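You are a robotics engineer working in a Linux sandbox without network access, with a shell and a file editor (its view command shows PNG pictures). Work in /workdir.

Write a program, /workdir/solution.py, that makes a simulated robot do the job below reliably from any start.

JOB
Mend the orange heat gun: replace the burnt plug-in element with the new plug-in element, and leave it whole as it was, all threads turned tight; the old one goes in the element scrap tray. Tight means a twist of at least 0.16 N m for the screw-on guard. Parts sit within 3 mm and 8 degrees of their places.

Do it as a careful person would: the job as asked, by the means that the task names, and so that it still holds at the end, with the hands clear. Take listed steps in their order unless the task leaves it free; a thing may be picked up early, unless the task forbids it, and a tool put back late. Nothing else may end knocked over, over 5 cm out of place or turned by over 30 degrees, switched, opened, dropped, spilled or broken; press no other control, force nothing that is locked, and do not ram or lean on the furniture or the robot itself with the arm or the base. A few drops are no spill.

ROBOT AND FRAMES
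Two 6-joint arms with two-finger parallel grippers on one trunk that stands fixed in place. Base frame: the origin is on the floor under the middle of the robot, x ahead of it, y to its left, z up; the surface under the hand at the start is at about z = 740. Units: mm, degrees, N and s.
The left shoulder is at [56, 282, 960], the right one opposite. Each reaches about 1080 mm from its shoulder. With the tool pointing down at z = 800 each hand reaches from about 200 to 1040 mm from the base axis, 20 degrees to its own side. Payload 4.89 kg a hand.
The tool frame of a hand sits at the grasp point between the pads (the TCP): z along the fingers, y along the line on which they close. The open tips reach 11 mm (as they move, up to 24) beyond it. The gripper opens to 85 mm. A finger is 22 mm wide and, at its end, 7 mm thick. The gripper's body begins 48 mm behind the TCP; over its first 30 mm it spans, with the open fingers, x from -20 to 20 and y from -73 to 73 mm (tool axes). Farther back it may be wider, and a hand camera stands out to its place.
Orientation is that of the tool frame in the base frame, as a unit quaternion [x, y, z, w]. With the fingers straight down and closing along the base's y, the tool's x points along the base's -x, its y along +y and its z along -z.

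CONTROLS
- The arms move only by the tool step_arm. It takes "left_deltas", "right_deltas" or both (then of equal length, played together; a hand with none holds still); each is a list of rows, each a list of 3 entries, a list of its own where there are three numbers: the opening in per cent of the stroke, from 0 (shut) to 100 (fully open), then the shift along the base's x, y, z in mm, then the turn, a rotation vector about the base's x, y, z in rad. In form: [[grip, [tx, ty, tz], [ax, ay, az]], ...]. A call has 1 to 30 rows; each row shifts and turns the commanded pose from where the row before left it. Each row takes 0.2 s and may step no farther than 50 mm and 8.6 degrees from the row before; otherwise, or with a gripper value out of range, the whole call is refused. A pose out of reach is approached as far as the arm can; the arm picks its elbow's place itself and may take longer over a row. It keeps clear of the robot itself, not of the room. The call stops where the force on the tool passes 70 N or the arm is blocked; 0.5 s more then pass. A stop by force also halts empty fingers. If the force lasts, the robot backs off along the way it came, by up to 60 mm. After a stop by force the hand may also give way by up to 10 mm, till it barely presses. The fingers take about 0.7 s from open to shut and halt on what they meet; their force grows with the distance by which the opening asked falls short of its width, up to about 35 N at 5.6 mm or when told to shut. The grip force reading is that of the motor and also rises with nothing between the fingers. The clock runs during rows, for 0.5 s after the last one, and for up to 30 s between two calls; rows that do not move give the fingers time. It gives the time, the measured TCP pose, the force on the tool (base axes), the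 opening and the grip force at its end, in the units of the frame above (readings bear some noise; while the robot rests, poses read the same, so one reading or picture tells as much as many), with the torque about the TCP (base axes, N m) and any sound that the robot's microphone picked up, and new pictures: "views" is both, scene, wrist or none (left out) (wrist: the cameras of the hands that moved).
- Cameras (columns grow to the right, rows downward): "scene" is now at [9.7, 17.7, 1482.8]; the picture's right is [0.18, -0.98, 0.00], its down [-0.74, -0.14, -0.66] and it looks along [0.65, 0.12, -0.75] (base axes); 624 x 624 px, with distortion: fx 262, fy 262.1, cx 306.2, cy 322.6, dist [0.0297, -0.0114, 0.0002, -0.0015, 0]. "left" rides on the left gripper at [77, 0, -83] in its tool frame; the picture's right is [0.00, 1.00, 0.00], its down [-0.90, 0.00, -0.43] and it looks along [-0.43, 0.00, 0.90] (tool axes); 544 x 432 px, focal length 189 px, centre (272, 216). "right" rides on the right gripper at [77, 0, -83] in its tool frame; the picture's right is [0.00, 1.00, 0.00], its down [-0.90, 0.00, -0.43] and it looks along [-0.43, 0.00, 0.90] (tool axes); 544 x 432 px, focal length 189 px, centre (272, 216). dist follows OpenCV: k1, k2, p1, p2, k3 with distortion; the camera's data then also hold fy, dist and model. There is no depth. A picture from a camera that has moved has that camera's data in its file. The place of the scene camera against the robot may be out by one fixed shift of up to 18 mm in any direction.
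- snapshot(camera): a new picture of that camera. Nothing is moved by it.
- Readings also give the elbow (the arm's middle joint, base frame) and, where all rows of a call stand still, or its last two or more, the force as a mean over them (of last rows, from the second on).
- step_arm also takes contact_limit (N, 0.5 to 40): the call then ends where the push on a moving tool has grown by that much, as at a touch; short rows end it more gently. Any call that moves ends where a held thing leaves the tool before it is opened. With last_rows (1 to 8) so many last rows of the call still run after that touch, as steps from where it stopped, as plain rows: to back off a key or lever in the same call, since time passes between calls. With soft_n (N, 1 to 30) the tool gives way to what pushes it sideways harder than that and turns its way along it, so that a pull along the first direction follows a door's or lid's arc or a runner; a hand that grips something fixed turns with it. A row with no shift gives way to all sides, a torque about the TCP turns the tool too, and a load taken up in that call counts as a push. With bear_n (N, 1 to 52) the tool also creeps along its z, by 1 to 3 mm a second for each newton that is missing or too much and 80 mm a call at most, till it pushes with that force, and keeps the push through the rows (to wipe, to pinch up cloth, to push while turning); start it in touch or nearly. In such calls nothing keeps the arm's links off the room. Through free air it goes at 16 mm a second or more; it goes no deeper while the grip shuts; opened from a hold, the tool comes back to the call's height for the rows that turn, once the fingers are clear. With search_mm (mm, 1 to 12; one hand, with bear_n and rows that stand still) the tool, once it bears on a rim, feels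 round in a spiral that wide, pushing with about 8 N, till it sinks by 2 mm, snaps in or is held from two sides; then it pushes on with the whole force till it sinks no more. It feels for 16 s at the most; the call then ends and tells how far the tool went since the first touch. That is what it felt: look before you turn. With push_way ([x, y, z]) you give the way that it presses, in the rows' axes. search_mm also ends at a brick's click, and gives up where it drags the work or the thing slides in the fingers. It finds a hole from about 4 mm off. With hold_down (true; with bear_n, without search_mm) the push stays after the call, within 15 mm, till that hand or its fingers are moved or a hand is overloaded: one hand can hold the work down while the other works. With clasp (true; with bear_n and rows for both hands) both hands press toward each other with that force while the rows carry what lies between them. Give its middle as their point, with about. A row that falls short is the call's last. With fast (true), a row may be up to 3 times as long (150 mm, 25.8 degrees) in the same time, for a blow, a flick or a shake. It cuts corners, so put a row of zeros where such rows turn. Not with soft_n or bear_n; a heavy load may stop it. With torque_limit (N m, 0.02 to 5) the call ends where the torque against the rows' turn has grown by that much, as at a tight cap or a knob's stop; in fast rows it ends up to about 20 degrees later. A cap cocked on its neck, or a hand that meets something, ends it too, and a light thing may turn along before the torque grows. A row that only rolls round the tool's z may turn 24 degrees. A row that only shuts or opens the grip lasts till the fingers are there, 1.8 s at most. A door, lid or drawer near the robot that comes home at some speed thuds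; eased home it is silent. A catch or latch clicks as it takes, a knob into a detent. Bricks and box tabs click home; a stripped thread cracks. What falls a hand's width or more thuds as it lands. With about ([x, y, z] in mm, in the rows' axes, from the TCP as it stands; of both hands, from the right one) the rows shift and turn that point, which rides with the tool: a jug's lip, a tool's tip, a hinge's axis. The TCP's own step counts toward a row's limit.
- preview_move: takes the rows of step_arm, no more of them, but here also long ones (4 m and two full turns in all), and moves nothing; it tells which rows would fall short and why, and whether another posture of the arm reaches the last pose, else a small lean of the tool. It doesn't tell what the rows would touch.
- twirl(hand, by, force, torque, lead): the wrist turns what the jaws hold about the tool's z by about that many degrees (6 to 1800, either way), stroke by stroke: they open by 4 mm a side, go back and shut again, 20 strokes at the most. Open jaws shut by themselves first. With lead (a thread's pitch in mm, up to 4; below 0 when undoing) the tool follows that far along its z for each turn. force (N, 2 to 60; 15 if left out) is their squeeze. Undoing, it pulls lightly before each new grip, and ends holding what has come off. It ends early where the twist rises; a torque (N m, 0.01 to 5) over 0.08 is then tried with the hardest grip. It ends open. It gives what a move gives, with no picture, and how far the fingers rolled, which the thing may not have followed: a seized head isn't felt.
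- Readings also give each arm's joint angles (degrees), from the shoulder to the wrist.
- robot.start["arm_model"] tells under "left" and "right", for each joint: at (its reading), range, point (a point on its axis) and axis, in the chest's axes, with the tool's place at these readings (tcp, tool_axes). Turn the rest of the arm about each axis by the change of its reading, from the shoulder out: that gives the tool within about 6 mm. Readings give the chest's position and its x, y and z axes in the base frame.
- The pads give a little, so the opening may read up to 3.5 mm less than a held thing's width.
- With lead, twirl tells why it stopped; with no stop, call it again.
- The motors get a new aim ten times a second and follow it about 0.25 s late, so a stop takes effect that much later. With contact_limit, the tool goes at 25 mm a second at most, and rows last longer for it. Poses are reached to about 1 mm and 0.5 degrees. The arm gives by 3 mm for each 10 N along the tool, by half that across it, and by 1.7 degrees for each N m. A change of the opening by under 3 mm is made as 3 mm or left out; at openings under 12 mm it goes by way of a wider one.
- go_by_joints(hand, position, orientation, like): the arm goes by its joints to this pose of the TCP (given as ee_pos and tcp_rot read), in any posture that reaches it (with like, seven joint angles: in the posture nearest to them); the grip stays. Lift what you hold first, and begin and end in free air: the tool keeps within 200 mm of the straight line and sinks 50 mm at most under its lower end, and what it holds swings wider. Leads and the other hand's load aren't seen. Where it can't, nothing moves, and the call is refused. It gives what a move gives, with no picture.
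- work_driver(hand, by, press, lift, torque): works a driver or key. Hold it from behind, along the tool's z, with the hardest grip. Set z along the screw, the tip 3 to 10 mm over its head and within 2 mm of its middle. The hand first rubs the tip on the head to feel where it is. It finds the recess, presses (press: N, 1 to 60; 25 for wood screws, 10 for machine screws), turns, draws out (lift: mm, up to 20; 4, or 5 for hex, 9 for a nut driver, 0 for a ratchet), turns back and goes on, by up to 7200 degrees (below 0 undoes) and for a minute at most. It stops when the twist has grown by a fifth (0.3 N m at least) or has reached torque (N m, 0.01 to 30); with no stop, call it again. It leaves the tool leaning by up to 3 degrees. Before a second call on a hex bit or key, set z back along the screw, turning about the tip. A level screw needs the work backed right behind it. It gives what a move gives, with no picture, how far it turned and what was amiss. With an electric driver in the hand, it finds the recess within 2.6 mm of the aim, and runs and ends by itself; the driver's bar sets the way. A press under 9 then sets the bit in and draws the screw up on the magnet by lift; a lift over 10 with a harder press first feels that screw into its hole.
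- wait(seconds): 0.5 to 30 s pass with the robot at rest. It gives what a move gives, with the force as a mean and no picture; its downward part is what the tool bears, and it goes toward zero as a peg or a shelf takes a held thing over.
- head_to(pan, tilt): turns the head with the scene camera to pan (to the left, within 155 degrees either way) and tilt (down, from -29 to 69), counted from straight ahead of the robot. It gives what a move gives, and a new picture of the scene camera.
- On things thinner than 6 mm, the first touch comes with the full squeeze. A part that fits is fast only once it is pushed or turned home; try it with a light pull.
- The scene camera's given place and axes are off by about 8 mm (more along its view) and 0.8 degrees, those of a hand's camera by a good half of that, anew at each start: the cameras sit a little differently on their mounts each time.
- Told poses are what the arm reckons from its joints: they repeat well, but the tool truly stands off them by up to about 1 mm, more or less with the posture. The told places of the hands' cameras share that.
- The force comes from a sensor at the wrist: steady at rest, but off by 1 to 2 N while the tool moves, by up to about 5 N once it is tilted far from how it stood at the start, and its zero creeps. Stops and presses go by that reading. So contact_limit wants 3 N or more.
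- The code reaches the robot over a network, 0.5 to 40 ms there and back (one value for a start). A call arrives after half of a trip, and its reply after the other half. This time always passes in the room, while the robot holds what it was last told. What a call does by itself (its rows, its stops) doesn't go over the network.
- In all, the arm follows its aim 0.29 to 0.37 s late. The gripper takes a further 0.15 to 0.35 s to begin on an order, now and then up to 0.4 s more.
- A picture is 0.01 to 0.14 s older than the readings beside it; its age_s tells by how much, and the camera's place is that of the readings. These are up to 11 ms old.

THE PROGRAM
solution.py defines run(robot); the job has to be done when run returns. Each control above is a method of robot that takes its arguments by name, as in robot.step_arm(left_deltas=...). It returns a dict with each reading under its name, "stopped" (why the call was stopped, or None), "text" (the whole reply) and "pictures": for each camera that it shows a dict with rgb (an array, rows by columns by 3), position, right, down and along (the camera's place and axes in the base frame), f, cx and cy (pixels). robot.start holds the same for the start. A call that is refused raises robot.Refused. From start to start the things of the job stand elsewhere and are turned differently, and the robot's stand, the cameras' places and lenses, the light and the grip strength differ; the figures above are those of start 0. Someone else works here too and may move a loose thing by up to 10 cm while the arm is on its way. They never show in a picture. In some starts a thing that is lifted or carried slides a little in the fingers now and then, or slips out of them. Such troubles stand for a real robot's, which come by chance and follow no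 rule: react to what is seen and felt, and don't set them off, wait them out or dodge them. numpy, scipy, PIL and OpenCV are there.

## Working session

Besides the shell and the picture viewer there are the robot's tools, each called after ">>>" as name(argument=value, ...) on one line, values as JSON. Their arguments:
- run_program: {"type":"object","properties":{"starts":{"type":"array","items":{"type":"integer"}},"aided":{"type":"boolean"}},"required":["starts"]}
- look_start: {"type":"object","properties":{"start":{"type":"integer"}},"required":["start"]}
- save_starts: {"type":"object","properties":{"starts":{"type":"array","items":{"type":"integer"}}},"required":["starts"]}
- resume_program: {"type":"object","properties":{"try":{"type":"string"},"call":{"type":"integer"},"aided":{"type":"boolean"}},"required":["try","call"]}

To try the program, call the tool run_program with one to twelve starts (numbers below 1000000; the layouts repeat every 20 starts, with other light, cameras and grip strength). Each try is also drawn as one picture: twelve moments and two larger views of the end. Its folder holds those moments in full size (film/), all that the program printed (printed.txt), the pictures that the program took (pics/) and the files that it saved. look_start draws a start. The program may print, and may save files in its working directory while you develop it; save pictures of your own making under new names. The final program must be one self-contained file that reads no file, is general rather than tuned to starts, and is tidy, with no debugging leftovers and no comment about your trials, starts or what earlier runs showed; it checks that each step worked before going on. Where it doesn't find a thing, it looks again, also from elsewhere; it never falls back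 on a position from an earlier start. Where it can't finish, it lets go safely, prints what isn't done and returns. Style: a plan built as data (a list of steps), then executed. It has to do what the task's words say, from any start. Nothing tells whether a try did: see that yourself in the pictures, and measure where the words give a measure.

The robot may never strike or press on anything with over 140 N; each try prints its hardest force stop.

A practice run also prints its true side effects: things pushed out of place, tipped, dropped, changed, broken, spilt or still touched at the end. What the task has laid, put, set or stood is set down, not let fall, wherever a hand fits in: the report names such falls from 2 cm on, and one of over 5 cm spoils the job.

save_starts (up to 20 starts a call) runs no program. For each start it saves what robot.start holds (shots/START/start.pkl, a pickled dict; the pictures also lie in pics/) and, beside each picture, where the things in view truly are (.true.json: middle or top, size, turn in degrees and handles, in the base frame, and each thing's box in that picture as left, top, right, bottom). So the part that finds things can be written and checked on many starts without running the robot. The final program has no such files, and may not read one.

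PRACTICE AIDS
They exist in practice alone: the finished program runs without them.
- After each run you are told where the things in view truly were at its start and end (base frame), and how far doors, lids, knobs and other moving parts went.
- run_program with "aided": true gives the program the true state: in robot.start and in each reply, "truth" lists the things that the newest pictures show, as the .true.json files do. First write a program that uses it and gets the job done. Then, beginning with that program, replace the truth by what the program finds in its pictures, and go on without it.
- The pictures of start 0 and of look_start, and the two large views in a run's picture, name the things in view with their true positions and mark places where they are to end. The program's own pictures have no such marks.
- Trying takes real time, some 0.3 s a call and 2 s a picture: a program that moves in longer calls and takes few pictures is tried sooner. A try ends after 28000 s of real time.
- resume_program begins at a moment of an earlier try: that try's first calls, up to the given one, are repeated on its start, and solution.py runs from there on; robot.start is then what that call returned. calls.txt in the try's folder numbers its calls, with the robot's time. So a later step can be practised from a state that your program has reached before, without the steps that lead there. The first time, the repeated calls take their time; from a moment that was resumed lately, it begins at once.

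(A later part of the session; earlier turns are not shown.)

View /workdir/pics/m_scene.png

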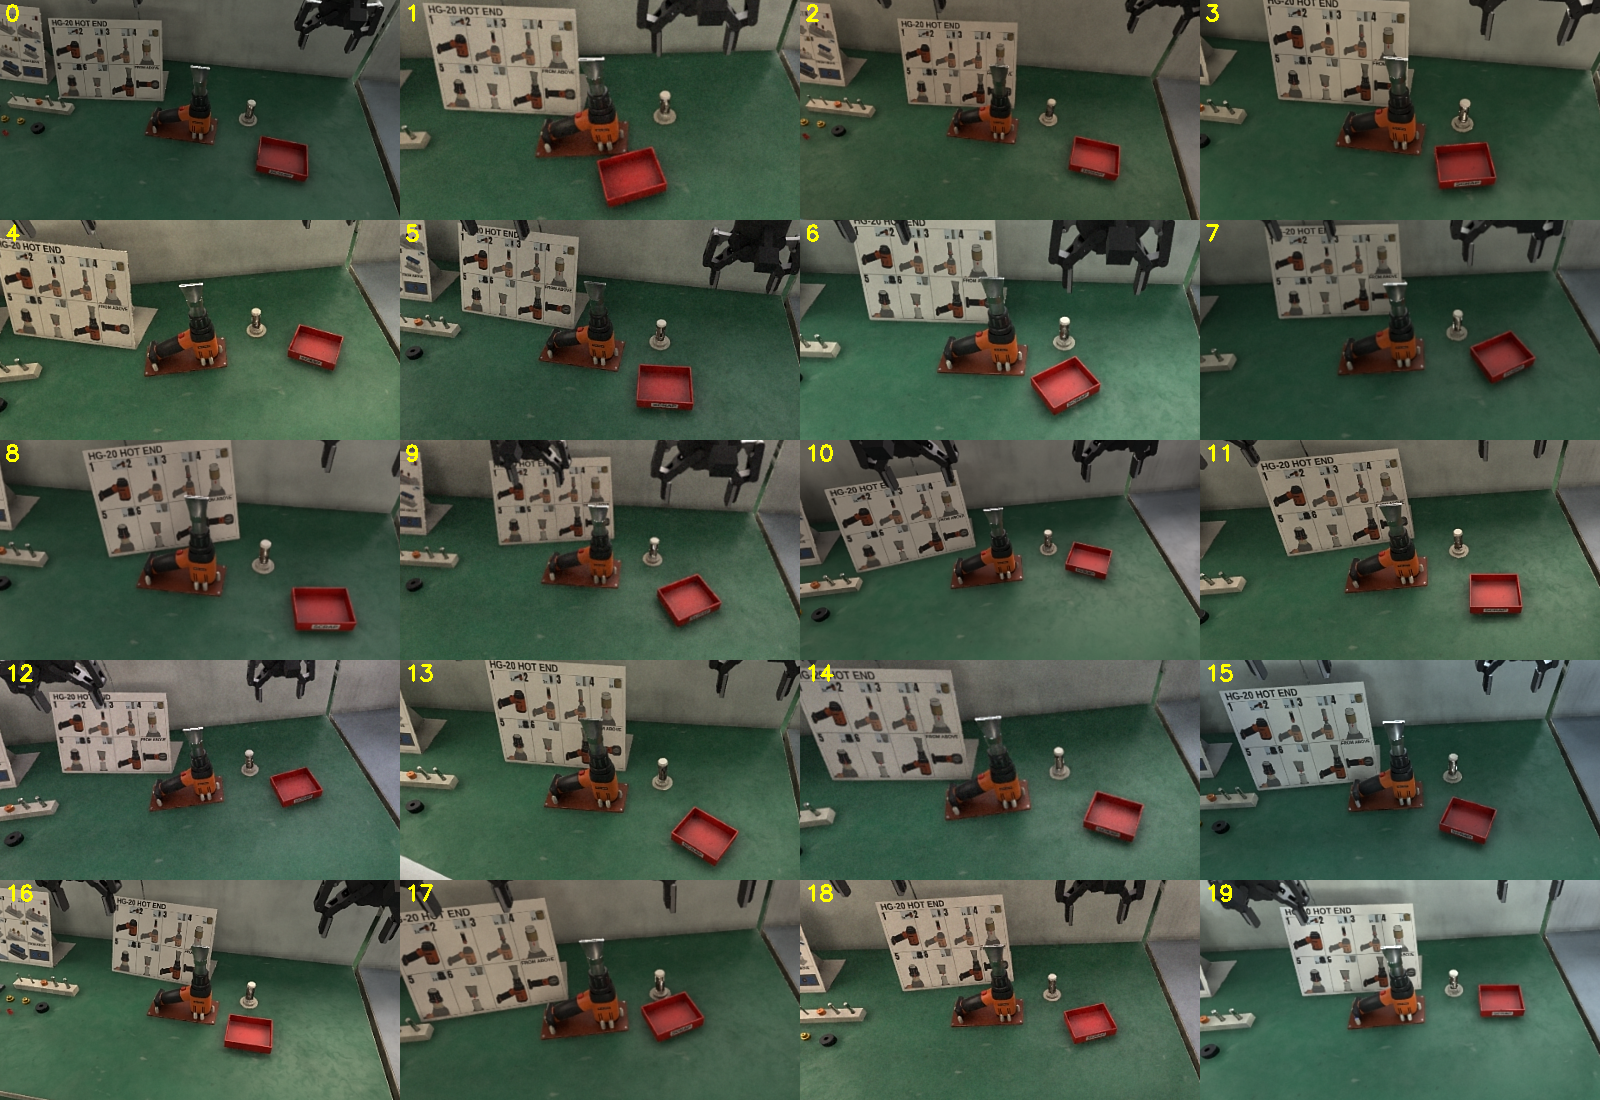

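View /workdir/pics/z0.png

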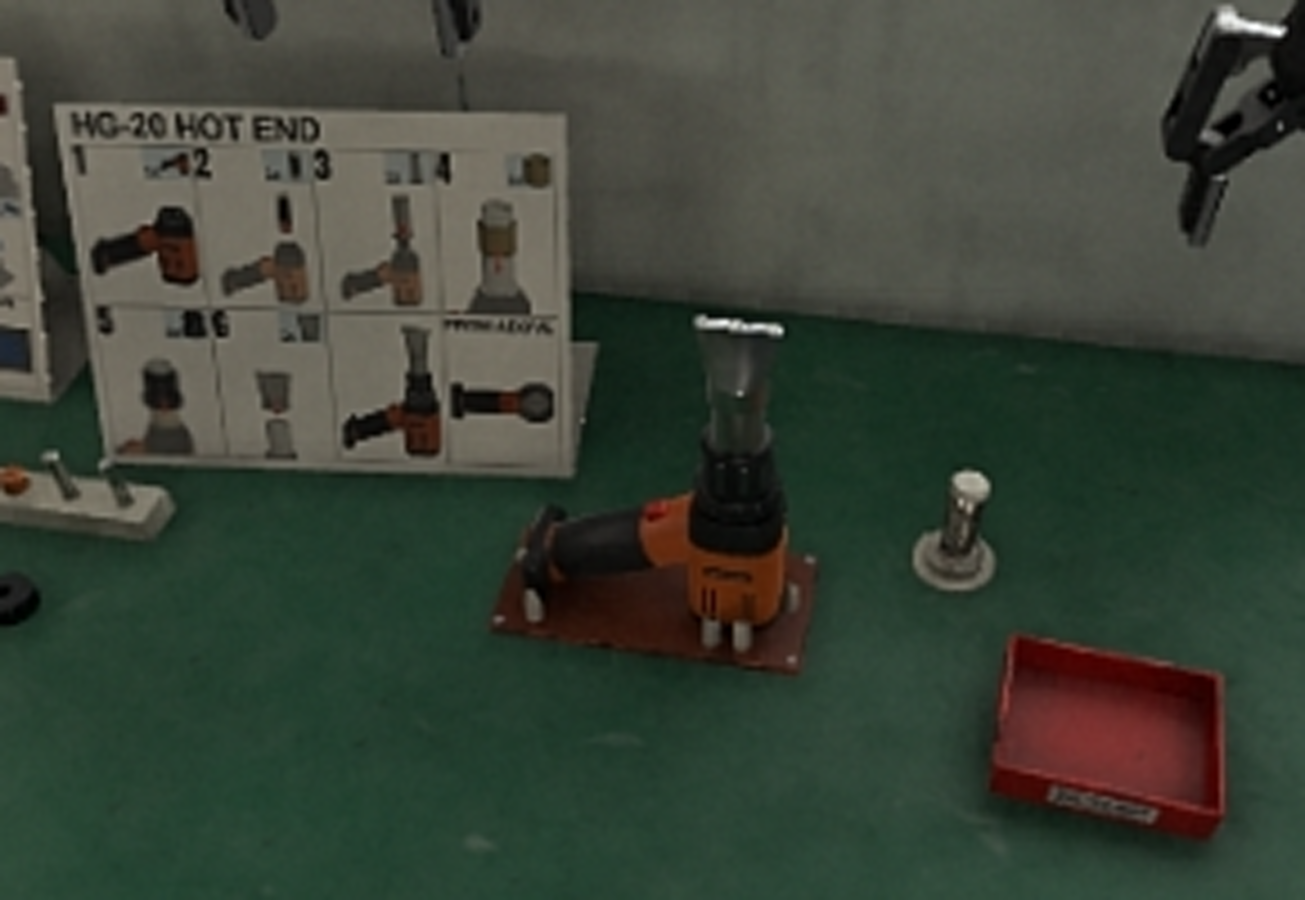

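```bash
mkdir -p /workdir/dev; cd /workdir; cat > dev/lib.py <<'EOF'
import numpy as np, cv2, pickle, json
from scipy.spatial.transform import Rotation as Rot

DOWN = np.array([[-1., 0, 0], [0, 1, 0], [0, 0, -1]])
CAM_P = np.array([77., 0, -83])
CAM_R = np.array([[0, 1, 0], [-0.9025, 0, -0.4306], [-0.4306, 0, 0.9025]]).T

def rz(d): return Rot.from_euler('z', d, degrees=True).as_matrix()
def ry(d): return Rot.from_euler('y', d, degrees=True).as_matrix()
def rx(d): return Rot.from_euler('x', d, degrees=True).as_matrix()

class Arm:
    def __init__(s, robot, hand, r=None):
        s.robot, s.hand = robot, hand
        s.take(r or robot.start)
        s.grip = min(100., s.width / 85 * 100)
        s.n = 0
    def take(s, r):
        h = s.hand
        s.r = r
        if h + '_ee_pos' in r:
            s.p = np.array(r[h + '_ee_pos'], float)
            s.R = Rot.from_quat(r[h + '_tcp_rot']).as_matrix()
            s.f = np.array(r[h + '_wrist_force'], float)
            s.t = np.array(r[h + '_torque'], float)
            s.width = r[h + '_width']
        return r
    def log(s, tag=''):
        r = s.r
        e = Rot.from_matrix(s.R @ DOWN.T).as_rotvec(degrees=True)
        print(f"[{r['clock']:.1f}] {tag} p={s.p.round(1)} rv={e.round(1)} f={s.f} t={s.t} w={s.width} gf={r[s.hand+'_grip_force']} j7={r[s.hand+'_joint angles'][-1]} stop={r['stopped']}")
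        extra = [l for l in r['text'].split('\n') if not l.startswith(('clock', 'left_', 'right_', 'chest', 'head '))]
        if extra: print('     ', ' | '.join(extra)[:700])
    def rows(s, rows, tag='', **k):
        r = s.take(s.robot.step_arm(**{s.hand + '_deltas': rows}, **k))
        s.log(tag)
        return r
    def go(s, p=None, R=None, grip=None, step=40., turn=8., hold=0, tag='go', **k):
        p = s.p if p is None else np.array(p, float)
        R = s.R if R is None else R
        if grip is not None: s.grip = grip
        d = p - s.p
        w = Rot.from_matrix(R @ s.R.T).as_rotvec()
        n = max(1, int(np.ceil(max(np.linalg.norm(d) / step, np.degrees(np.linalg.norm(w)) / turn))))
        rows = [[s.grip, (d / n).tolist(), (w / n).tolist()]] * n + [[s.grip, [0, 0, 0], [0, 0, 0]]] * hold
        while rows:
            r = s.rows(rows[:30], tag, **k)
            rows = rows[30:]
            if r['stopped']: break
        return r
    def by(s, d, **k): return s.go(s.p + np.array(d, float), **k)
    def setgrip(s, g, n=2, **k):
        s.grip = g
        return s.rows([[g, [0, 0, 0], [0, 0, 0]]] * n, 'grip', **k)
    def snap(s, name, cam=None):
        r = s.robot.snapshot(camera=cam or s.hand)
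        pic = r['pictures'][cam or s.hand]
        pickle.dump(dict(pic=pic, p=s.p, R=s.R, truth=r.get('truth')), open(name + '.pkl', 'wb'))
        cv2.imwrite(name + '.png', pic['rgb'][:, :, ::-1])
        return r
    def look(s, eye, at, name, roll_up=(0, 0, 1)):
        eye, at = np.array(eye, float), np.array(at, float)
        z = (at - eye) / np.linalg.norm(at - eye)
        # picture's down points to up-direction (hand camera hangs below the fingers' line)
        x = np.cross(np.array(roll_up, float), z); x /= np.linalg.norm(x)
        y = np.cross(z, x)
        R = np.c_[x, y, z] @ CAM_R.T
        s.go(eye - R @ CAM_P, R, hold=1)
        return s.snap(name)

def truth(r, name):
    t = r['truth']
    t = t['things'] if isinstance(t, dict) else t
    for o in t:
        if o['name'] == name and 'centre' in o: return o
EOF
cat > dev/e1.py <<'EOF'
def run(robot):
    print(robot.start['truth'])
    L, Rr = Arm(robot, 'left'), Arm(robot, 'right')
    g = np.array(truth(robot.start, 'screw-on guard')['centre'])
    e = np.array(truth(robot.start, 'new plug-in element')['centre'])
    # leaflet, camera above the fingers
    L.go([480, 330, 1150], DOWN)
    L.look([600, 330, 1010], [770, 300, 880], 'leaf0')
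    L.go([450, 400, 1200], DOWN)
    # right: gun from above
    Rr.go([g[0], g[1], 1200], DOWN)
    Rr.go([g[0], g[1], 1060], DOWN, hold=1); r = Rr.snap('top0'); print(r.keys(), r['truth'])
    Rr.go([g[0] - 60, g[1], 1060], DOWN, hold=1); Rr.snap('top1')
    Rr.go([g[0] - 100, g[1], 1060], DOWN, hold=1)
    Rr.go([g[0] - 100, g[1], 900], DOWN, hold=1); Rr.snap('side0')
    Rr.go([g[0] - 100, g[1], 1100], DOWN, hold=1)
    Rr.go([e[0], e[1], 1100], DOWN)
    Rr.go([e[0], e[1], 860], DOWN, hold=1); Rr.snap('el0')
    Rr.go([e[0] + 60, e[1], 860], DOWN, hold=1); Rr.snap('el1')
    Rr.go([e[0], e[1], 1100], DOWN)
EOF
cat dev/lib.py dev/e1.py > solution.py
```

```text
(no output)
```

>>> run_program(starts=[19], aided=true)

```text
start 19: the program ran to its end; ended at 25 s after 19 calls; force stops 0; side effects: none; picture: runs/002_start19/film.png
truly, at the start (base frame, mm): flanged outlet tube middle [600.0, 120.0, 931.0], turned -90.0 degrees; new plug-in element middle [680.0, -50.0, 788.0], turned -90.0 degrees; screw-on guard middle [600.0, 120.0, 899.0], turned -90.0 degrees; wide nozzle middle [600.0, 120.0, 991.0], turned -90.0 degrees; element scrap tray top [600.0, -211.0, 744.0], turned -95.0 degrees; stripped gun body middle [600.0, 185.0, 815.0], turned -90.0 degrees; hot end leaflet middle [797.0, 280.0, 873.0], turned -91.0 degrees
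truly, at the end (base frame, mm): flanged outlet tube middle [600.0, 120.0, 931.0], turned -90.0 degrees; new plug-in element middle [680.0, -50.0, 788.0], turned -90.0 degrees; screw-on guard middle [600.0, 120.0, 899.0], turned -90.0 degrees; wide nozzle middle [600.0, 120.0, 991.0], turned -90.0 degrees; element scrap tray top [600.0, -211.0, 744.0], turned -95.0 degrees; stripped gun body middle [600.0, 185.0, 815.0], turned -90.0 degrees; element scrap tray middle [600.0, -211.0, 757.0], turned -95.0 degrees; hot end leaflet middle [797.0, 280.0, 873.0], turned -91.0 degrees
': [600.0, 120.0, 931.0], 'size': [48.0, 48.0, 98.0], 'yaw': -90.0, 'tilt': 0, 'foot_top_z': [882.0, 980.0]}, {'name': 'new plug-in element', 'centre': [680.0, -50.0, 788.0], 'size': [31.0, 31.0, 90.0], 'yaw': -90.0, 'tilt': 0, 'foot_top_z': [743.0, 833.0]}, {'name': 'screw-on guard', 'centre': [600.0, 120.0, 899.0], 'size': [62.0, 62.0, 55.0], 'yaw': -90.0, 'tilt': 0, 'foot_top_z': [872.0, 927.0]}, {'name': 'wide nozzle', 'centre': [600.0, 120.0, 991.0], 'size': [56.0, 41.0, 58.0], 'yaw': -90.0, 'tilt': 0, 'foot_top_z': [962.0, 1020.0]}, {'name': 'element scrap tray', 'top': [600.0, -211.0, 744.0], 'size': [138.0, 108.0], 'yaw': -95.0}, {'name': 'stripped gun body', 'centre': [600.0, 185.0, 815.0], 'size': [202.0, 72.0, 134.0], 'yaw': -90.0, 'tilt': 0, 'foot_top_z': [748.0, 882.0]}, {'name': 'hot end leaflet', 'centre': [797.0, 280.0, 873.0], 'size': [420.0, 193.0, 265.0], 'yaw': -91.0, 'tilt': 0, 'foot_top_z': [740.0, 1005.0]}]
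[12.1] go p=[ 539.9  120.4 1059.9] rv=[ 0.  -0.1  0.5] f=[ 1.  -0.2  0.4] t=[0.04 0.13 0.  ] w=85.1 gf=0.0 j7=37.3 stop=None
      right joints allow a turn about the tool's z of: [130.0, -210.0]
[13.2] go p=[ 500.   120.5 1059.9] rv=[ 0.  -0.1 -0.1] f=[0.6 0.  0.4] t=[0.01 0.07 0.  ] w=85.1 gf=0.1 j7=39.9 stop=None
      right joints allow a turn about the tool's z of: [130.0, -210.0]
[14.9] go p=[500.4 120.  899.6] rv=[ 0.   0.  -0.1] f=[0.4 0.4 0.3] t=[-0.05  0.05  0.  ] w=85.1 gf=0.1 j7=39.8 stop=None
      right joints allow a turn about the tool's z of: [130.0, -210.0]
[17.0] go p=[ 499.7  120.1 1100.6] rv=[ 0.   0.  -0.1] f=[0.4 0.1 0.1] t=[-0.01  0.04 -0.03] w=85.1 gf=0.1 j7=39.8 stop=None
      right joints allow a turn about the tool's z of: [130.0, -210.0]
[19.1] go p=[ 680.3  -50.1 1100.4] rv=[0.2 0.2 0.2] f=[ 0.1 -0.7  0.2] t=[ 0.09  0.02 -0.01] w=85.1 gf=0.2 j7=19.8 stop=None
      right joints allow a turn about the tool's z of: [150.0, -190.0]
[21.4] go p=[680.  -50.1 859.3] rv=[ 0.   0.  -0.1] f=[0.6 0.  0.9] t=[0.01 0.09 0.  ] w=85.1 gf=0.0 j7=20.2 stop=None
      right joints allow a turn about the tool's z of: [150.0, -190.0]
[22.7] go p=[739.8 -50.3 860.2] rv=[ 0.   0.  -0.1] f=[-0.5  0.1  0.2] t=[-0.02 -0.07  0.  ] w=85.1 gf=0.1 j7=18.7 stop=None
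      right joints allow a turn about the tool's z of: [150.0, -190.0]
[25.0] go p=[ 680.7  -49.7 1100. ] rv=[-0.2  0.   0.3] f=[0.6 0.  0.2] t=[ 0.    0.07 -0.02] w=85.1 gf=0.1 j7=19.9 stop=None
      right joints allow a turn about the tool's z of: [150.0, -190.0]
```

```bash
cd /workdir; ls -R runs/002_start19 | head -60; cat runs/002_start19/calls.txt | cut -c1-200| head -30; cat > dev/mont.py <<'EOF'
import sys,cv2,numpy as np
# usage: mont.py out cols scale [crop x0,y0,x1,y1|-] files...
out,cols,sc,crop=sys.argv[1],int(sys.argv[2]),float(sys.argv[3]),sys.argv[4]
ims=[]
for f in sys.argv[5:]:
    im=cv2.imread(f)
    if crop!='-':
        x0,y0,x1,y1=map(int,crop.split(',')); im=im[y0:y1,x0:x1]
    im=cv2.resize(im,None,fx=sc,fy=sc,interpolation=cv2.INTER_CUBIC if sc>=1 else cv2.INTER_AREA)
    lab=f.replace('runs/','').replace('.png','').replace('/pics','').replace('/files','')
    cv2.putText(im,lab[-34:],(3,14),0,0.45,(0,255,255),1)
    ims.append(im)
h=max(i.shape[0] for i in ims); w=max(i.shape[1] for i in ims)
ims=[cv2.copyMakeBorder(i,0,h-i.shape[0],0,w-i.shape[1],0) for i in ims]
while len(ims)%cols: ims.append(np.zeros_like(ims[0]))
cv2.imwrite(out,np.vstack([np.hstack(ims[i:i+cols]) for i in range(0,len(ims),cols)]))
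EOF
```

```text
runs/002_start19:
calls.txt
el0.pkl
el0.png
el1.pkl
el1.png
film
film.png
leaf0.pkl
leaf0.png
pics
printed.txt
side0.pkl
side0.png
solution.py
top0.pkl
top0.png
top1.pkl
top1.png

runs/002_start19/film:
00_0s.png
01_0s.png
02_6s.png
03_6s.png
04_12s.png
05_12s.png
06_19s.png
07_19s.png
08_25s.png
09_25s.png
10_25s.png
11_25s.png

runs/002_start19/pics:
000_left.json
000_left.png
000_right.json
000_right.png
000_scene.json
000_scene.png
003_left.json
003_left.png
008_right.json
008_right.png
011_right.json
011_right.png
014_right.json
014_right.png
019_right.json
019_right.png
021_right.json
021_right.png
1 1.1 s step_arm
2 3.6 s step_arm
3 3.6 s snapshot
4 6.2 s step_arm
5 9.0 s step_arm
6 10.7 s step_arm
7 10.7 s snapshot
8 12.1 s step_arm
9 12.1 s snapshot
10 13.2 s step_arm
11 14.9 s step_arm
12 14.9 s snapshot
13 17.0 s step_arm
14 19.1 s step_arm
15 21.4 s step_arm
16 21.4 s snapshot
17 22.7 s step_arm
18 22.7 s snapshot
19 25.0 s step_arm
```

```bash
cd /workdir; d=runs/002_start19; python3 -c "
import cv2
im=cv2.imread('$d/leaf0.png'); im=cv2.rotate(im,cv2.ROTATE_180); cv2.imwrite('pics/a.png',cv2.resize(im,None,fx=2.5,fy=2.5,interpolation=cv2.INTER_CUBIC))"; python3 dev/mont.py pics/b.png 3 2 140,60,404,330 $d/{top0,top1,side0,el0,el1}.png
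```

```text
(no output)
```

View /workdir/pics/a.png

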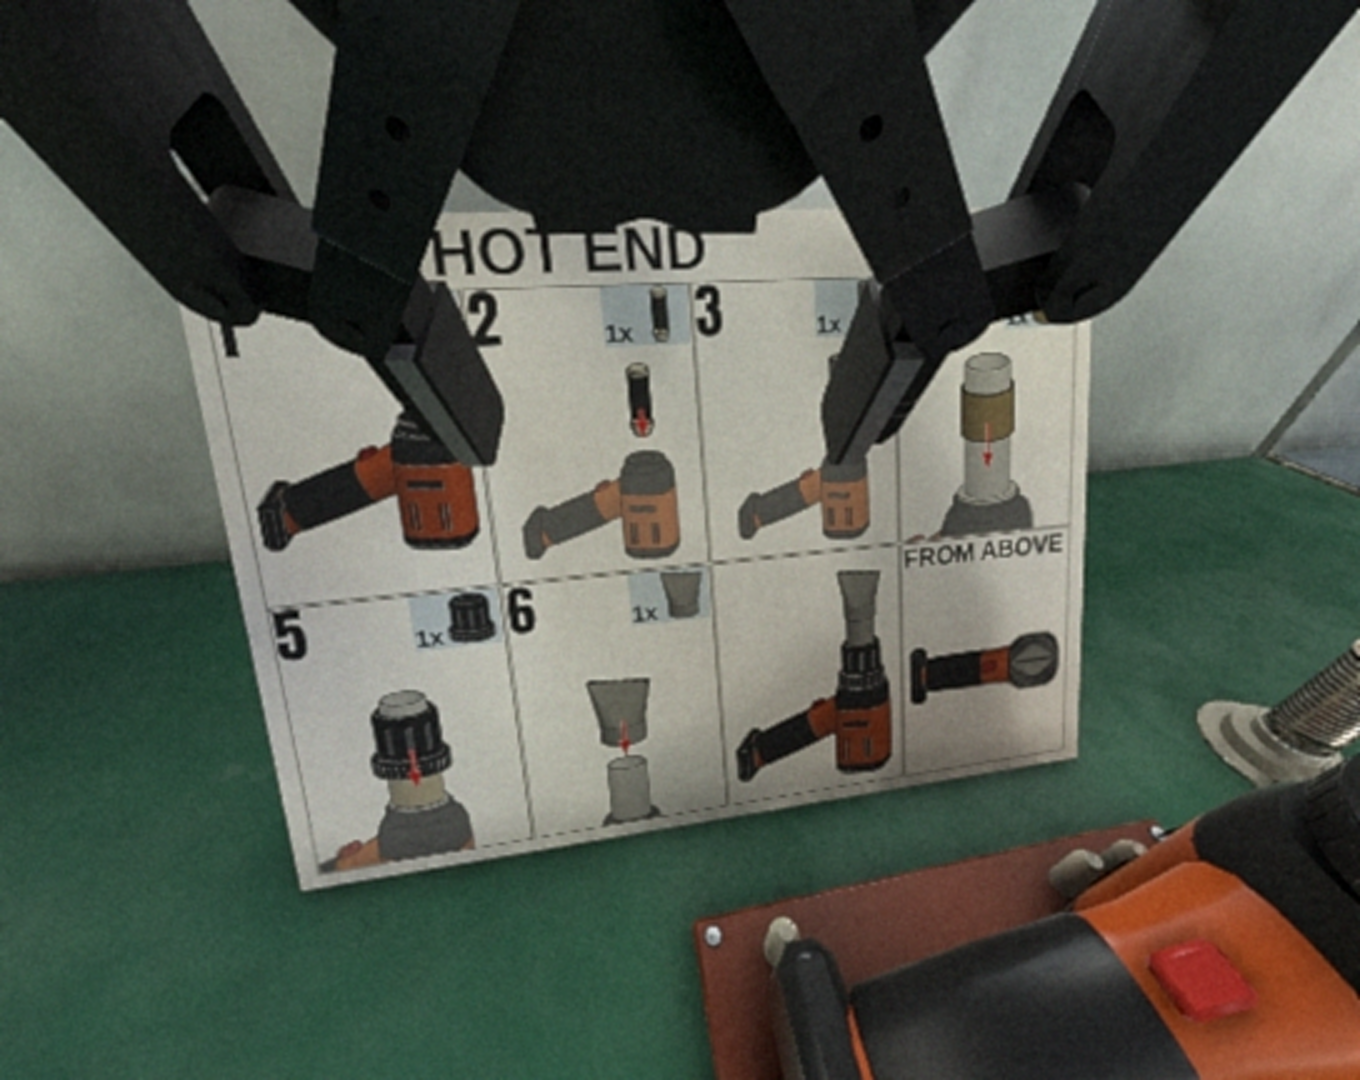

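View /workdir/pics/b.png

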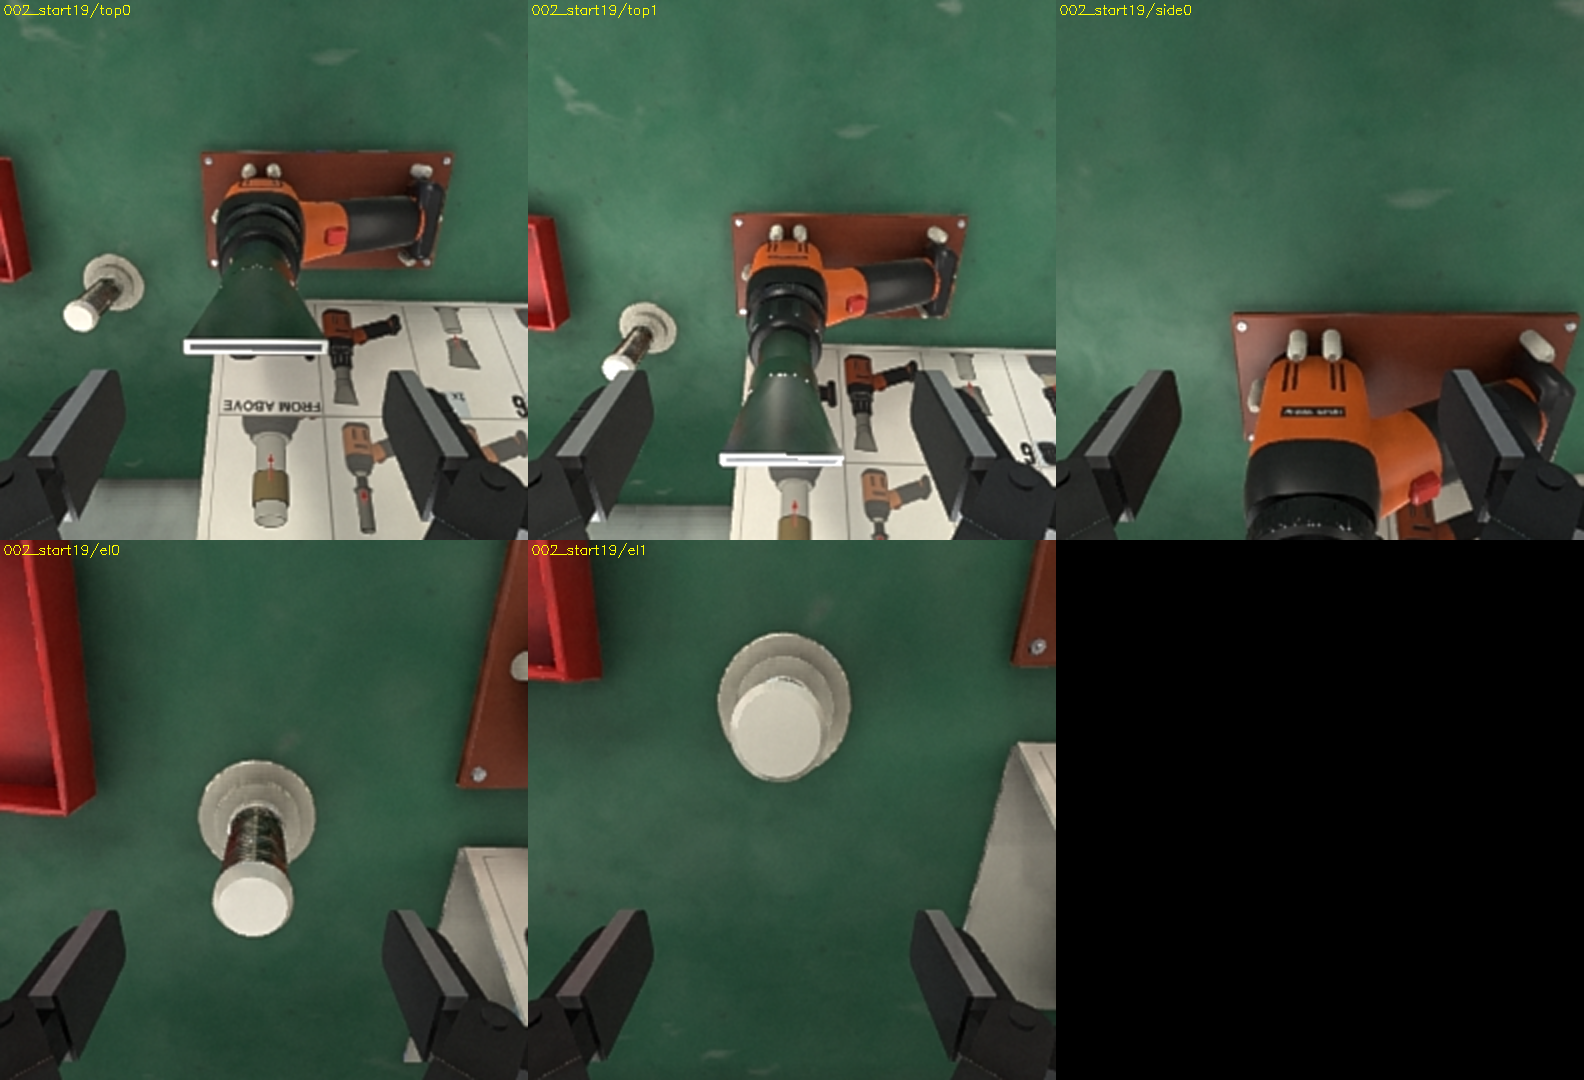

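```bash
cd /workdir; python3 - <<'EOF'
s=open('dev/lib.py').read()
s=s.replace("if not l.startswith(('clock', 'left_', 'right_', 'chest', 'head '))","if not l.startswith(('clock', 'left_', 'right_', 'chest', 'head ', 'right joints', 'left joints'))")
s+='''
def show(r, *names):
    for o in r.get('truth') or []:
        if 'centre' in o and (not names or any(n in o['name'] for n in names)):
            print('      T', o['name'], o['centre'], o['size'], 'yaw', o['yaw'], 'tilt', o['tilt'], o['foot_top_z'])
'''
open('dev/lib.py','w').write(s)
EOF
cat > dev/e2.py <<'EOF'
def run(robot):
    L, A = Arm(robot, 'left'), Arm(robot, 'right')
    g = np.array(truth(robot.start, 'screw-on guard')['centre'])
    gx, gy = g[:2]
    L.go([400, 450, 1200], DOWN)
    A.go([gx - 100, gy - 30, 1150], DOWN)
    A.look([gx - 150, gy - 60, 1000], [gx, gy, 960], 'side0')
    A.go([gx - 60, gy - 30, 1100], DOWN)
    R = rz(90) @ DOWN
    A.go([gx, gy, 1080], R, hold=1); A.snap('pre')
    A.go([gx, gy, 986], R, hold=1); A.snap('at')
    A.setgrip(0, 4); A.snap('held')
    for i in range(8):
        A.by([0, 0, 3], hold=2)
    show(A.snap('pulled'))
    A.go([gx, gy, 1050], R, hold=2)
    show(A.snap('up'))
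    A.go([gx - 150, gy, 1050], R, hold=1); show(A.snap('away'))
    A.go([gx - 150, gy, 780], R, hold=1)
    A.by([0, 0, -30], contact_limit=4)
    A.setgrip(100, 4)
    A.by([0, 0, 80]); show(A.snap('parked'))
    A.go([gx - 150, gy, 1100], DOWN)
    A.look([gx - 150, gy - 60, 980], [gx, gy, 930], 'side1')
    A.go([gx - 60, gy - 30, 1100], DOWN)
    A.go([gx, gy, 1030], DOWN, hold=1); show(A.snap('top1'))
EOF
cat dev/lib.py dev/e2.py > solution.py
```

```text
(no output)
```

>>> run_program(starts=[0], aided=true)

```text
start 0: the program ran to its end; ended at 43 s after 35 calls; force stops 1, the hardest at 96 N; side effects: rg body was pushed out of place; picture: runs/003_start0/film.png
truly, at the start (base frame, mm): flanged outlet tube middle [600.0, 120.0, 931.0], turned -90.0 degrees; new plug-in element middle [680.0, -50.0, 788.0], turned -90.0 degrees; screw-on guard middle [600.0, 120.0, 899.0], turned -90.0 degrees; wide nozzle middle [600.0, 120.0, 991.0], turned -90.0 degrees; element scrap tray top [518.0, -163.0, 744.0], turned -95.0 degrees; element scrap tray middle [518.0, -163.0, 757.0], turned -95.0 degrees
truly, at the end (base frame, mm): flanged outlet tube middle [452.0, 120.0, 923.0], turned -90.0 degrees; new plug-in element middle [680.0, -50.0, 788.0], turned -90.0 degrees; screw-on guard middle [452.0, 120.0, 891.0], turned -90.0 degrees; wide nozzle middle [452.0, 120.0, 983.0], turned -90.0 degrees; element scrap tray top [518.0, -163.0, 744.0], turned -95.0 degrees; stripped gun body middle [451.0, 185.0, 807.0], turned -90.0 degrees; element scrap tray middle [518.0, -163.0, 757.0], turned -95.0 degrees
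as much as was asked; the commanded pose now lies on the row's line, as far along as the tool got
      stops so far: 1, the hardest at 96 N | stopped in row 1 (right hand): the force on the tool changed by as much as was asked; the commanded pose now lies on the row's line, as far along as the tool got
[33.4] grip p=[452.7 122.5 963.7] rv=[ 0.3 -0.9 89.8] f=[1.1 0.3 1.6] t=[-0.05  0.13  0.  ] w=85.0 gf=0.0 j7=-47.5 stop=None
      stops so far: 1, the hardest at 96 N
[34.4] go p=[ 452.2  122.2 1042.7] rv=[ 0.3 -1.  89.8] f=[ 0.7 -0.2 -0.8] t=[0.  0.1 0. ] w=85.0 gf=0.0 j7=-47.5 stop=None
      stops so far: 1, the hardest at 96 N
      T flanged outlet tube [452.0, 120.0, 923.0] [48.0, 48.0, 98.0] yaw -90.0 tilt 0 [874.0, 972.0]
      T new plug-in element [680.0, -50.0, 788.0] [31.0, 31.0, 90.0] yaw -90.0 tilt 0 [743.0, 833.0]
      T screw-on guard [452.0, 120.0, 891.0] [62.0, 62.0, 55.0] yaw -90.0 tilt 0 [864.0, 919.0]
      T wide nozzle [452.0, 120.0, 983.0] [56.0, 41.0, 58.0] yaw -90.0 tilt 0 [954.0, 1012.0]
      T stripped gun body [451.0, 185.0, 807.0] [202.0, 72.0, 134.0] yaw -90.0 tilt 0 [740.0, 874.0]
      T element scrap tray [518.0, -163.0, 757.0] [150.0, 120.0, 35.0] yaw -95.0 tilt 0 [740.0, 775.0]
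[37.5] go p=[ 450.3  120.  1100.8] rv=[0.  0.  0.1] f=[ 0.5 -0.7  0.2] t=[ 0.08  0.06 -0.02] w=85.0 gf=0.1 j7=42.5 stop=None
      stops so far: 1, the hardest at 96 N
[39.8] go p=[555.4 101.8 980.5] rv=[  9.1 -46.9  20.4] f=[0.6 0.5 0.7] t=[-0.14  0.02  0.11] w=85.0 gf=0.1 j7=12.9 stop=None
      stops so far: 1, the hardest at 96 N
[41.9] go p=[ 539.7   89.6 1100.4] rv=[0.2 0.1 0.2] f=[0.4 0.4 0.4] t=[-0.05  0.06 -0.01] w=85.0 gf=0.0 j7=35.4 stop=None
      stops so far: 1, the hardest at 96 N
[43.3] go p=[ 600.4  119.7 1029.6] rv=[-0.3  0.  -0.2] f=[0.5 0.  0.3] t=[-0.01  0.06  0.  ] w=85.0 gf=0.0 j7=35.1 stop=None
      stops so far: 1, the hardest at 96 N
      T flanged outlet tube [452.0, 120.0, 923.0] [48.0, 48.0, 98.0] yaw -90.0 tilt 0 [874.0, 972.0]
      T new plug-in element [680.0, -50.0, 788.0] [31.0, 31.0, 90.0] yaw -90.0 tilt 0 [743.0, 833.0]
      T screw-on guard [452.0, 120.0, 891.0] [62.0, 62.0, 55.0] yaw -90.0 tilt 0 [864.0, 919.0]
      T wide nozzle [452.0, 120.0, 983.0] [56.0, 41.0, 58.0] yaw -90.0 tilt 0 [954.0, 1012.0]
      T stripped gun body [451.0, 185.0, 807.0] [202.0, 72.0, 134.0] yaw -90.0 tilt 0 [740.0, 874.0]
      T element scrap tray [518.0, -163.0, 757.0] [150.0, 120.0, 35.0] yaw -95.0 tilt 0 [740.0, 775.0]
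```

```bash
cd /workdir; d=runs/003_start0; grep -v "^      T" $d/printed.txt | cut -c1-220 | head -30; python3 dev/mont.py pics/b.png 3 1 - $d/{side0,pre,at,held,pulled,up}.png
```

```text
[1.9] go p=[ 399.6  449.4 1200. ] rv=[-0.2 -0.1 -0.2] f=[ 0.5  0.2 -0.2] t=[-0.02  0.04  0.02] w=85.0 gf=0.0 j7=-28.5 stop=None
[4.1] go p=[ 500.1   90.5 1150. ] rv=[ 0.   0.  -0.1] f=[ 0.5 -0.3  0.5] t=[ 0.04  0.06 -0.01] w=85.0 gf=0.1 j7=37.8 stop=None
[6.4] go p=[ 554.9  100.7 1006.6] rv=[  9.5 -50.1  20.5] f=[-0.2 -0.5  0.4] t=[-0.03 -0.09  0.17] w=85.0 gf=0.1 j7=12.0 stop=None
[8.7] go p=[ 540.    90.9 1100. ] rv=[0.  0.2 0. ] f=[0.6 0.5 0.2] t=[-0.06  0.09  0.  ] w=85.0 gf=0.2 j7=35.7 stop=None
[12.0] go p=[ 600.3  119.5 1079.2] rv=[ 0.   0.1 89.8] f=[0.8 0.4 0.6] t=[-0.07  0.12  0.  ] w=85.0 gf=0.0 j7=-55.1 stop=None
[13.5] go p=[599.7 120.4 986. ] rv=[ 0.   0.1 89.8] f=[0.8 0.3 0.1] t=[-0.04  0.1   0.  ] w=85.0 gf=0.1 j7=-54.9 stop=None
[15.8] grip p=[599.9 120.4 986.1] rv=[ 0.  0. 90.] f=[0.6 0.4 0. ] t=[-0.06  0.1   0.01] w=40.9 gf=34.2 j7=-55.0 stop=None
[17.0] go p=[599.8 120.3 986.7] rv=[ 0.   0.1 90. ] f=[ 0.3  0.5 -5.9] t=[-0.11  0.1   0.01] w=40.9 gf=34.5 j7=-55.0 stop=None
[18.3] go p=[599.7 120.3 989.8] rv=[-0.1  0.  90. ] f=[ 0.4  0.5 -6.9] t=[-0.04  0.05 -0.01] w=40.9 gf=33.9 j7=-55.0 stop=None
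[19.6] go p=[600.1 120.7 994.9] rv=[-0.1  0.  90. ] f=[ 0.7  0.8 -6.4] t=[-0.06  0.12 -0.01] w=40.9 gf=34.6 j7=-55.0 stop=None
[20.8] go p=[600.4 119.8 997.9] rv=[ 0.1  0.  90. ] f=[ 0.4  1.3 -6.8] t=[-0.04  0.1  -0.01] w=40.9 gf=34.6 j7=-55.1 stop=None
[22.1] go p=[ 600.2  120.  1000.7] rv=[ 0.1  0.  89.9] f=[ 0.6  0.9 -6.5] t=[-0.02  0.16 -0.01] w=40.9 gf=34.4 j7=-55.1 stop=None
[23.4] go p=[ 599.6  120.1 1004.1] rv=[-0.1  0.  90. ] f=[ 0.9  1.  -6.1] t=[-0.11  0.13 -0.02] w=40.9 gf=33.4 j7=-55.0 stop=None
[24.6] go p=[ 600.   120.1 1007. ] rv=[ 0.1  0.  90. ] f=[ 0.4  0.8 -5.5] t=[-0.17 -0.01 -0.02] w=40.9 gf=34.6 j7=-55.1 stop=None
[25.9] go p=[ 600.4  120.1 1010.1] rv=[ 0.1  0.  90. ] f=[ 0.4  0.3 -6.4] t=[-0.08  0.06 -0.01] w=40.9 gf=34.2 j7=-55.1 stop=None
[27.1] go p=[ 599.2  119.7 1049.5] rv=[ 0.1  0.  90. ] f=[ 0.7  0.4 -6.8] t=[-0.15  0.11 -0.02] w=40.9 gf=34.2 j7=-55.1 stop=None
[28.8] go p=[ 450.3  120.  1049.9] rv=[-0.1 -0.3 89.8] f=[ 0.4  0.1 -6.6] t=[-0.08  0.06 -0.02] w=40.9 gf=34.3 j7=-47.4 stop=None
[30.3] go p=[452.3 121.9 963.4] rv=[ 0.4 -0.8 90. ] f=[-0.5 -0.9  0.6] t=[-0.09  0.16 -0.01] w=40.9 gf=32.7 j7=-47.5 stop=stopped in row 5 (right hand): the force on the tool passed its limit at 96 N (the readings are fr
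      stops so far: 1, the hardest at 96 N | stopped in row 5 (right hand): the force on the tool passed its limit at 96 N (the readings are from after the stop); the commanded pose is now the measured one
[31.3] go p=[452.3 121.6 963.7] rv=[ 0.3 -0.9 89.8] f=[ 0.1 -0.4 -3.5] t=[-0.05  0.08 -0.01] w=40.9 gf=32.4 j7=-47.5 stop=stopped in row 1 (right hand): the force on the tool changed by as much as was asked; the commande
      stops so far: 1, the hardest at 96 N | stopped in row 1 (right hand): the force on the tool changed by as much as was asked; the commanded pose now lies on the row's line, as far along as the tool got
[33.4] grip p=[452.7 122.5 963.7] rv=[ 0.3 -0.9 89.8] f=[1.1 0.3 1.6] t=[-0.05  0.13  0.  ] w=85.0 gf=0.0 j7=-47.5 stop=None
      stops so far: 1, the hardest at 96 N
[34.4] go p=[ 452.2  122.2 1042.7] rv=[ 0.3 -1.  89.8] f=[ 0.7 -0.2 -0.8] t=[0.  0.1 0. ] w=85.0 gf=0.0 j7=-47.5 stop=None
      stops so far: 1, the hardest at 96 N
[37.5] go p=[ 450.3  120.  1100.8] rv=[0.  0.  0.1] f=[ 0.5 -0.7  0.2] t=[ 0.08  0.06 -0.02] w=85.0 gf=0.1 j7=42.5 stop=None
      stops so far: 1, the hardest at 96 N
[39.8] go p=[555.4 101.8 980.5] rv=[  9.1 -46.9  20.4] f=[0.6 0.5 0.7] t=[-0.14  0.02  0.11] w=85.0 gf=0.1 j7=12.9 stop=None
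      stops so far: 1, the hardest at 96 N
[41.9] go p=[ 539.7   89.6 1100.4] rv=[0.2 0.1 0.2] f=[0.4 0.4 0.4] t=[-0.05  0.06 -0.01] w=85.0 gf=0.0 j7=35.4 stop=None
```

View /workdir/pics/b.png

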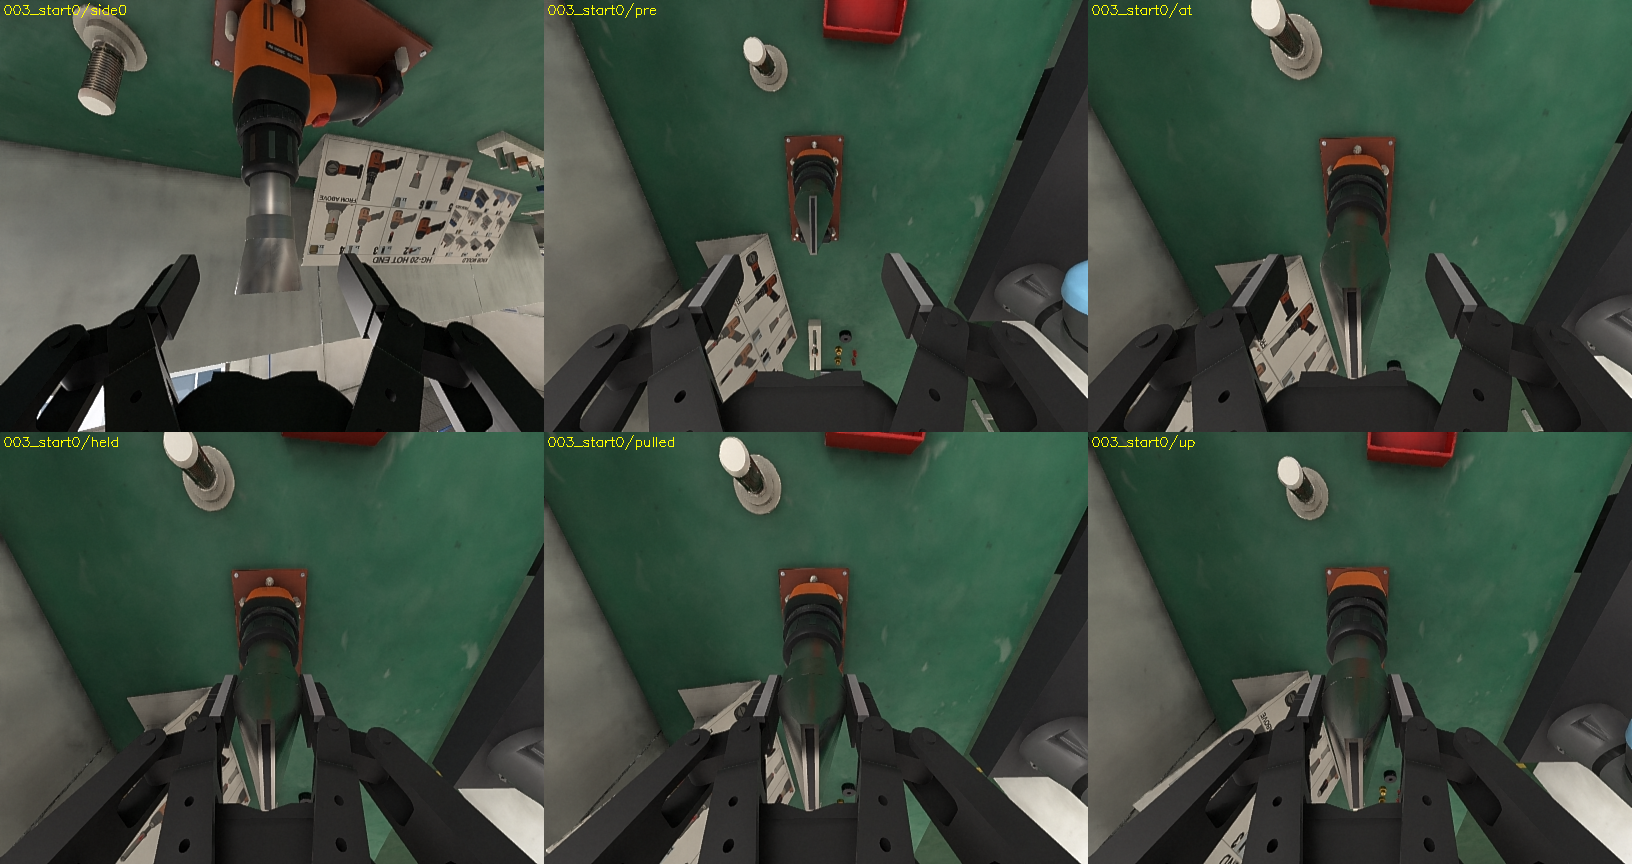

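```bash
cd /workdir; cat > dev/rect.py <<'EOF'
import pickle,cv2,numpy as np,sys
def proj(pic,P):
    d=P-pic['position']
    z=d@pic['along']
    return np.stack([pic['cx']+pic['f']*(d@pic['right'])/z, pic['cy']+pic['f']*(d@pic['down'])/z],-1)
def side(pic,c,u,ur,zr,s=4,grid=10):
    c=np.array([c[0],c[1],0.]); 
    if u is None:
        v=c-pic['position']; v[2]=0; v/=np.linalg.norm(v); u=np.cross([0,0,1],v)
    u=np.array(u,float)
    us=np.arange(ur[1],ur[0],-1/s); zs=np.arange(zr[1],zr[0],-1/s)
    P=c+us[None,:,None]*u+zs[:,None,None]*np.array([0,0,1.])
    q=proj(pic,P).astype(np.float32)
    im=cv2.remap(np.ascontiguousarray(pic['rgb'][:,:,::-1]),q[...,0]-.5,q[...,1]-.5,cv2.INTER_CUBIC)
    im=(255*(im/255.)**0.7).astype(np.uint8)
    for z in range(int(zr[0]),int(zr[1])):
        if z%grid==0:
            r=int((zr[1]-z)*s); cv2.line(im,(0,r),(12,r),(0,255,255),1); cv2.putText(im,str(z),(14,r+4),0,.38,(0,255,255),1)
            for a in range(int(ur[0]),int(ur[1])):
                if a%grid==0: cv2.circle(im,(int((ur[1]-a)*s),r),1,(255,255,0) if a else (0,0,255),-1)
    for a in range(int(ur[0]),int(ur[1])):
        if a%(2*grid)==0: cv2.putText(im,str(a),(int((ur[1]-a)*s)-8,12),0,.38,(0,255,255),1)
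    return im
def top(pic,c,z,half,s=4,grid=10):
    a=np.arange(half,-half,-1/s)
    P=np.stack([c[0]+a[:,None]+0*a[None,:],c[1]+a[None,:]+0*a[:,None],z+0*a[:,None]*a[None,:]],-1)
    q=proj(pic,P).astype(np.float32)
    im=cv2.remap(np.ascontiguousarray(pic['rgb'][:,:,::-1]),q[...,0]-.5,q[...,1]-.5,cv2.INTER_CUBIC)
    im=(255*(im/255.)**0.7).astype(np.uint8)
    if grid:
      for i in range(-half,half):
        for j in range(-half,half):
            if i%grid==0 and j%grid==0: cv2.circle(im,(int((half-i)*s),int((half-j)*s)),1,(255,255,0) if i or j else (0,0,255),-1)
    return im
def load(f): return pickle.load(open(f,'rb'))['pic']
EOF
cat > dev/e3.py <<'EOF'
def run(robot):
    L, A = Arm(robot, 'left'), Arm(robot, 'right')
    g = np.array(truth(robot.start, 'screw-on guard')['centre'])
    gx, gy = g[:2]
    A.go([450, -300, 1200], DOWN)
    L.go([gx - 150, gy + 60, 1150], DOWN)
    L.look([gx - 230, gy + 60, 900], [gx, gy+60, 800], 'side0')
    L.look([gx - 190, gy, 900], [gx, gy, 850], 'side1')
    L.look([gx - 190, gy, 980], [gx, gy, 930], 'side2')
    L.go([gx - 150, gy + 60, 1150], DOWN)
    L.go([gx+60, gy + 110, 1050], DOWN); L.snap('top')
EOF
cat dev/lib.py dev/e3.py > solution.py
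```

```text
(no output)
```

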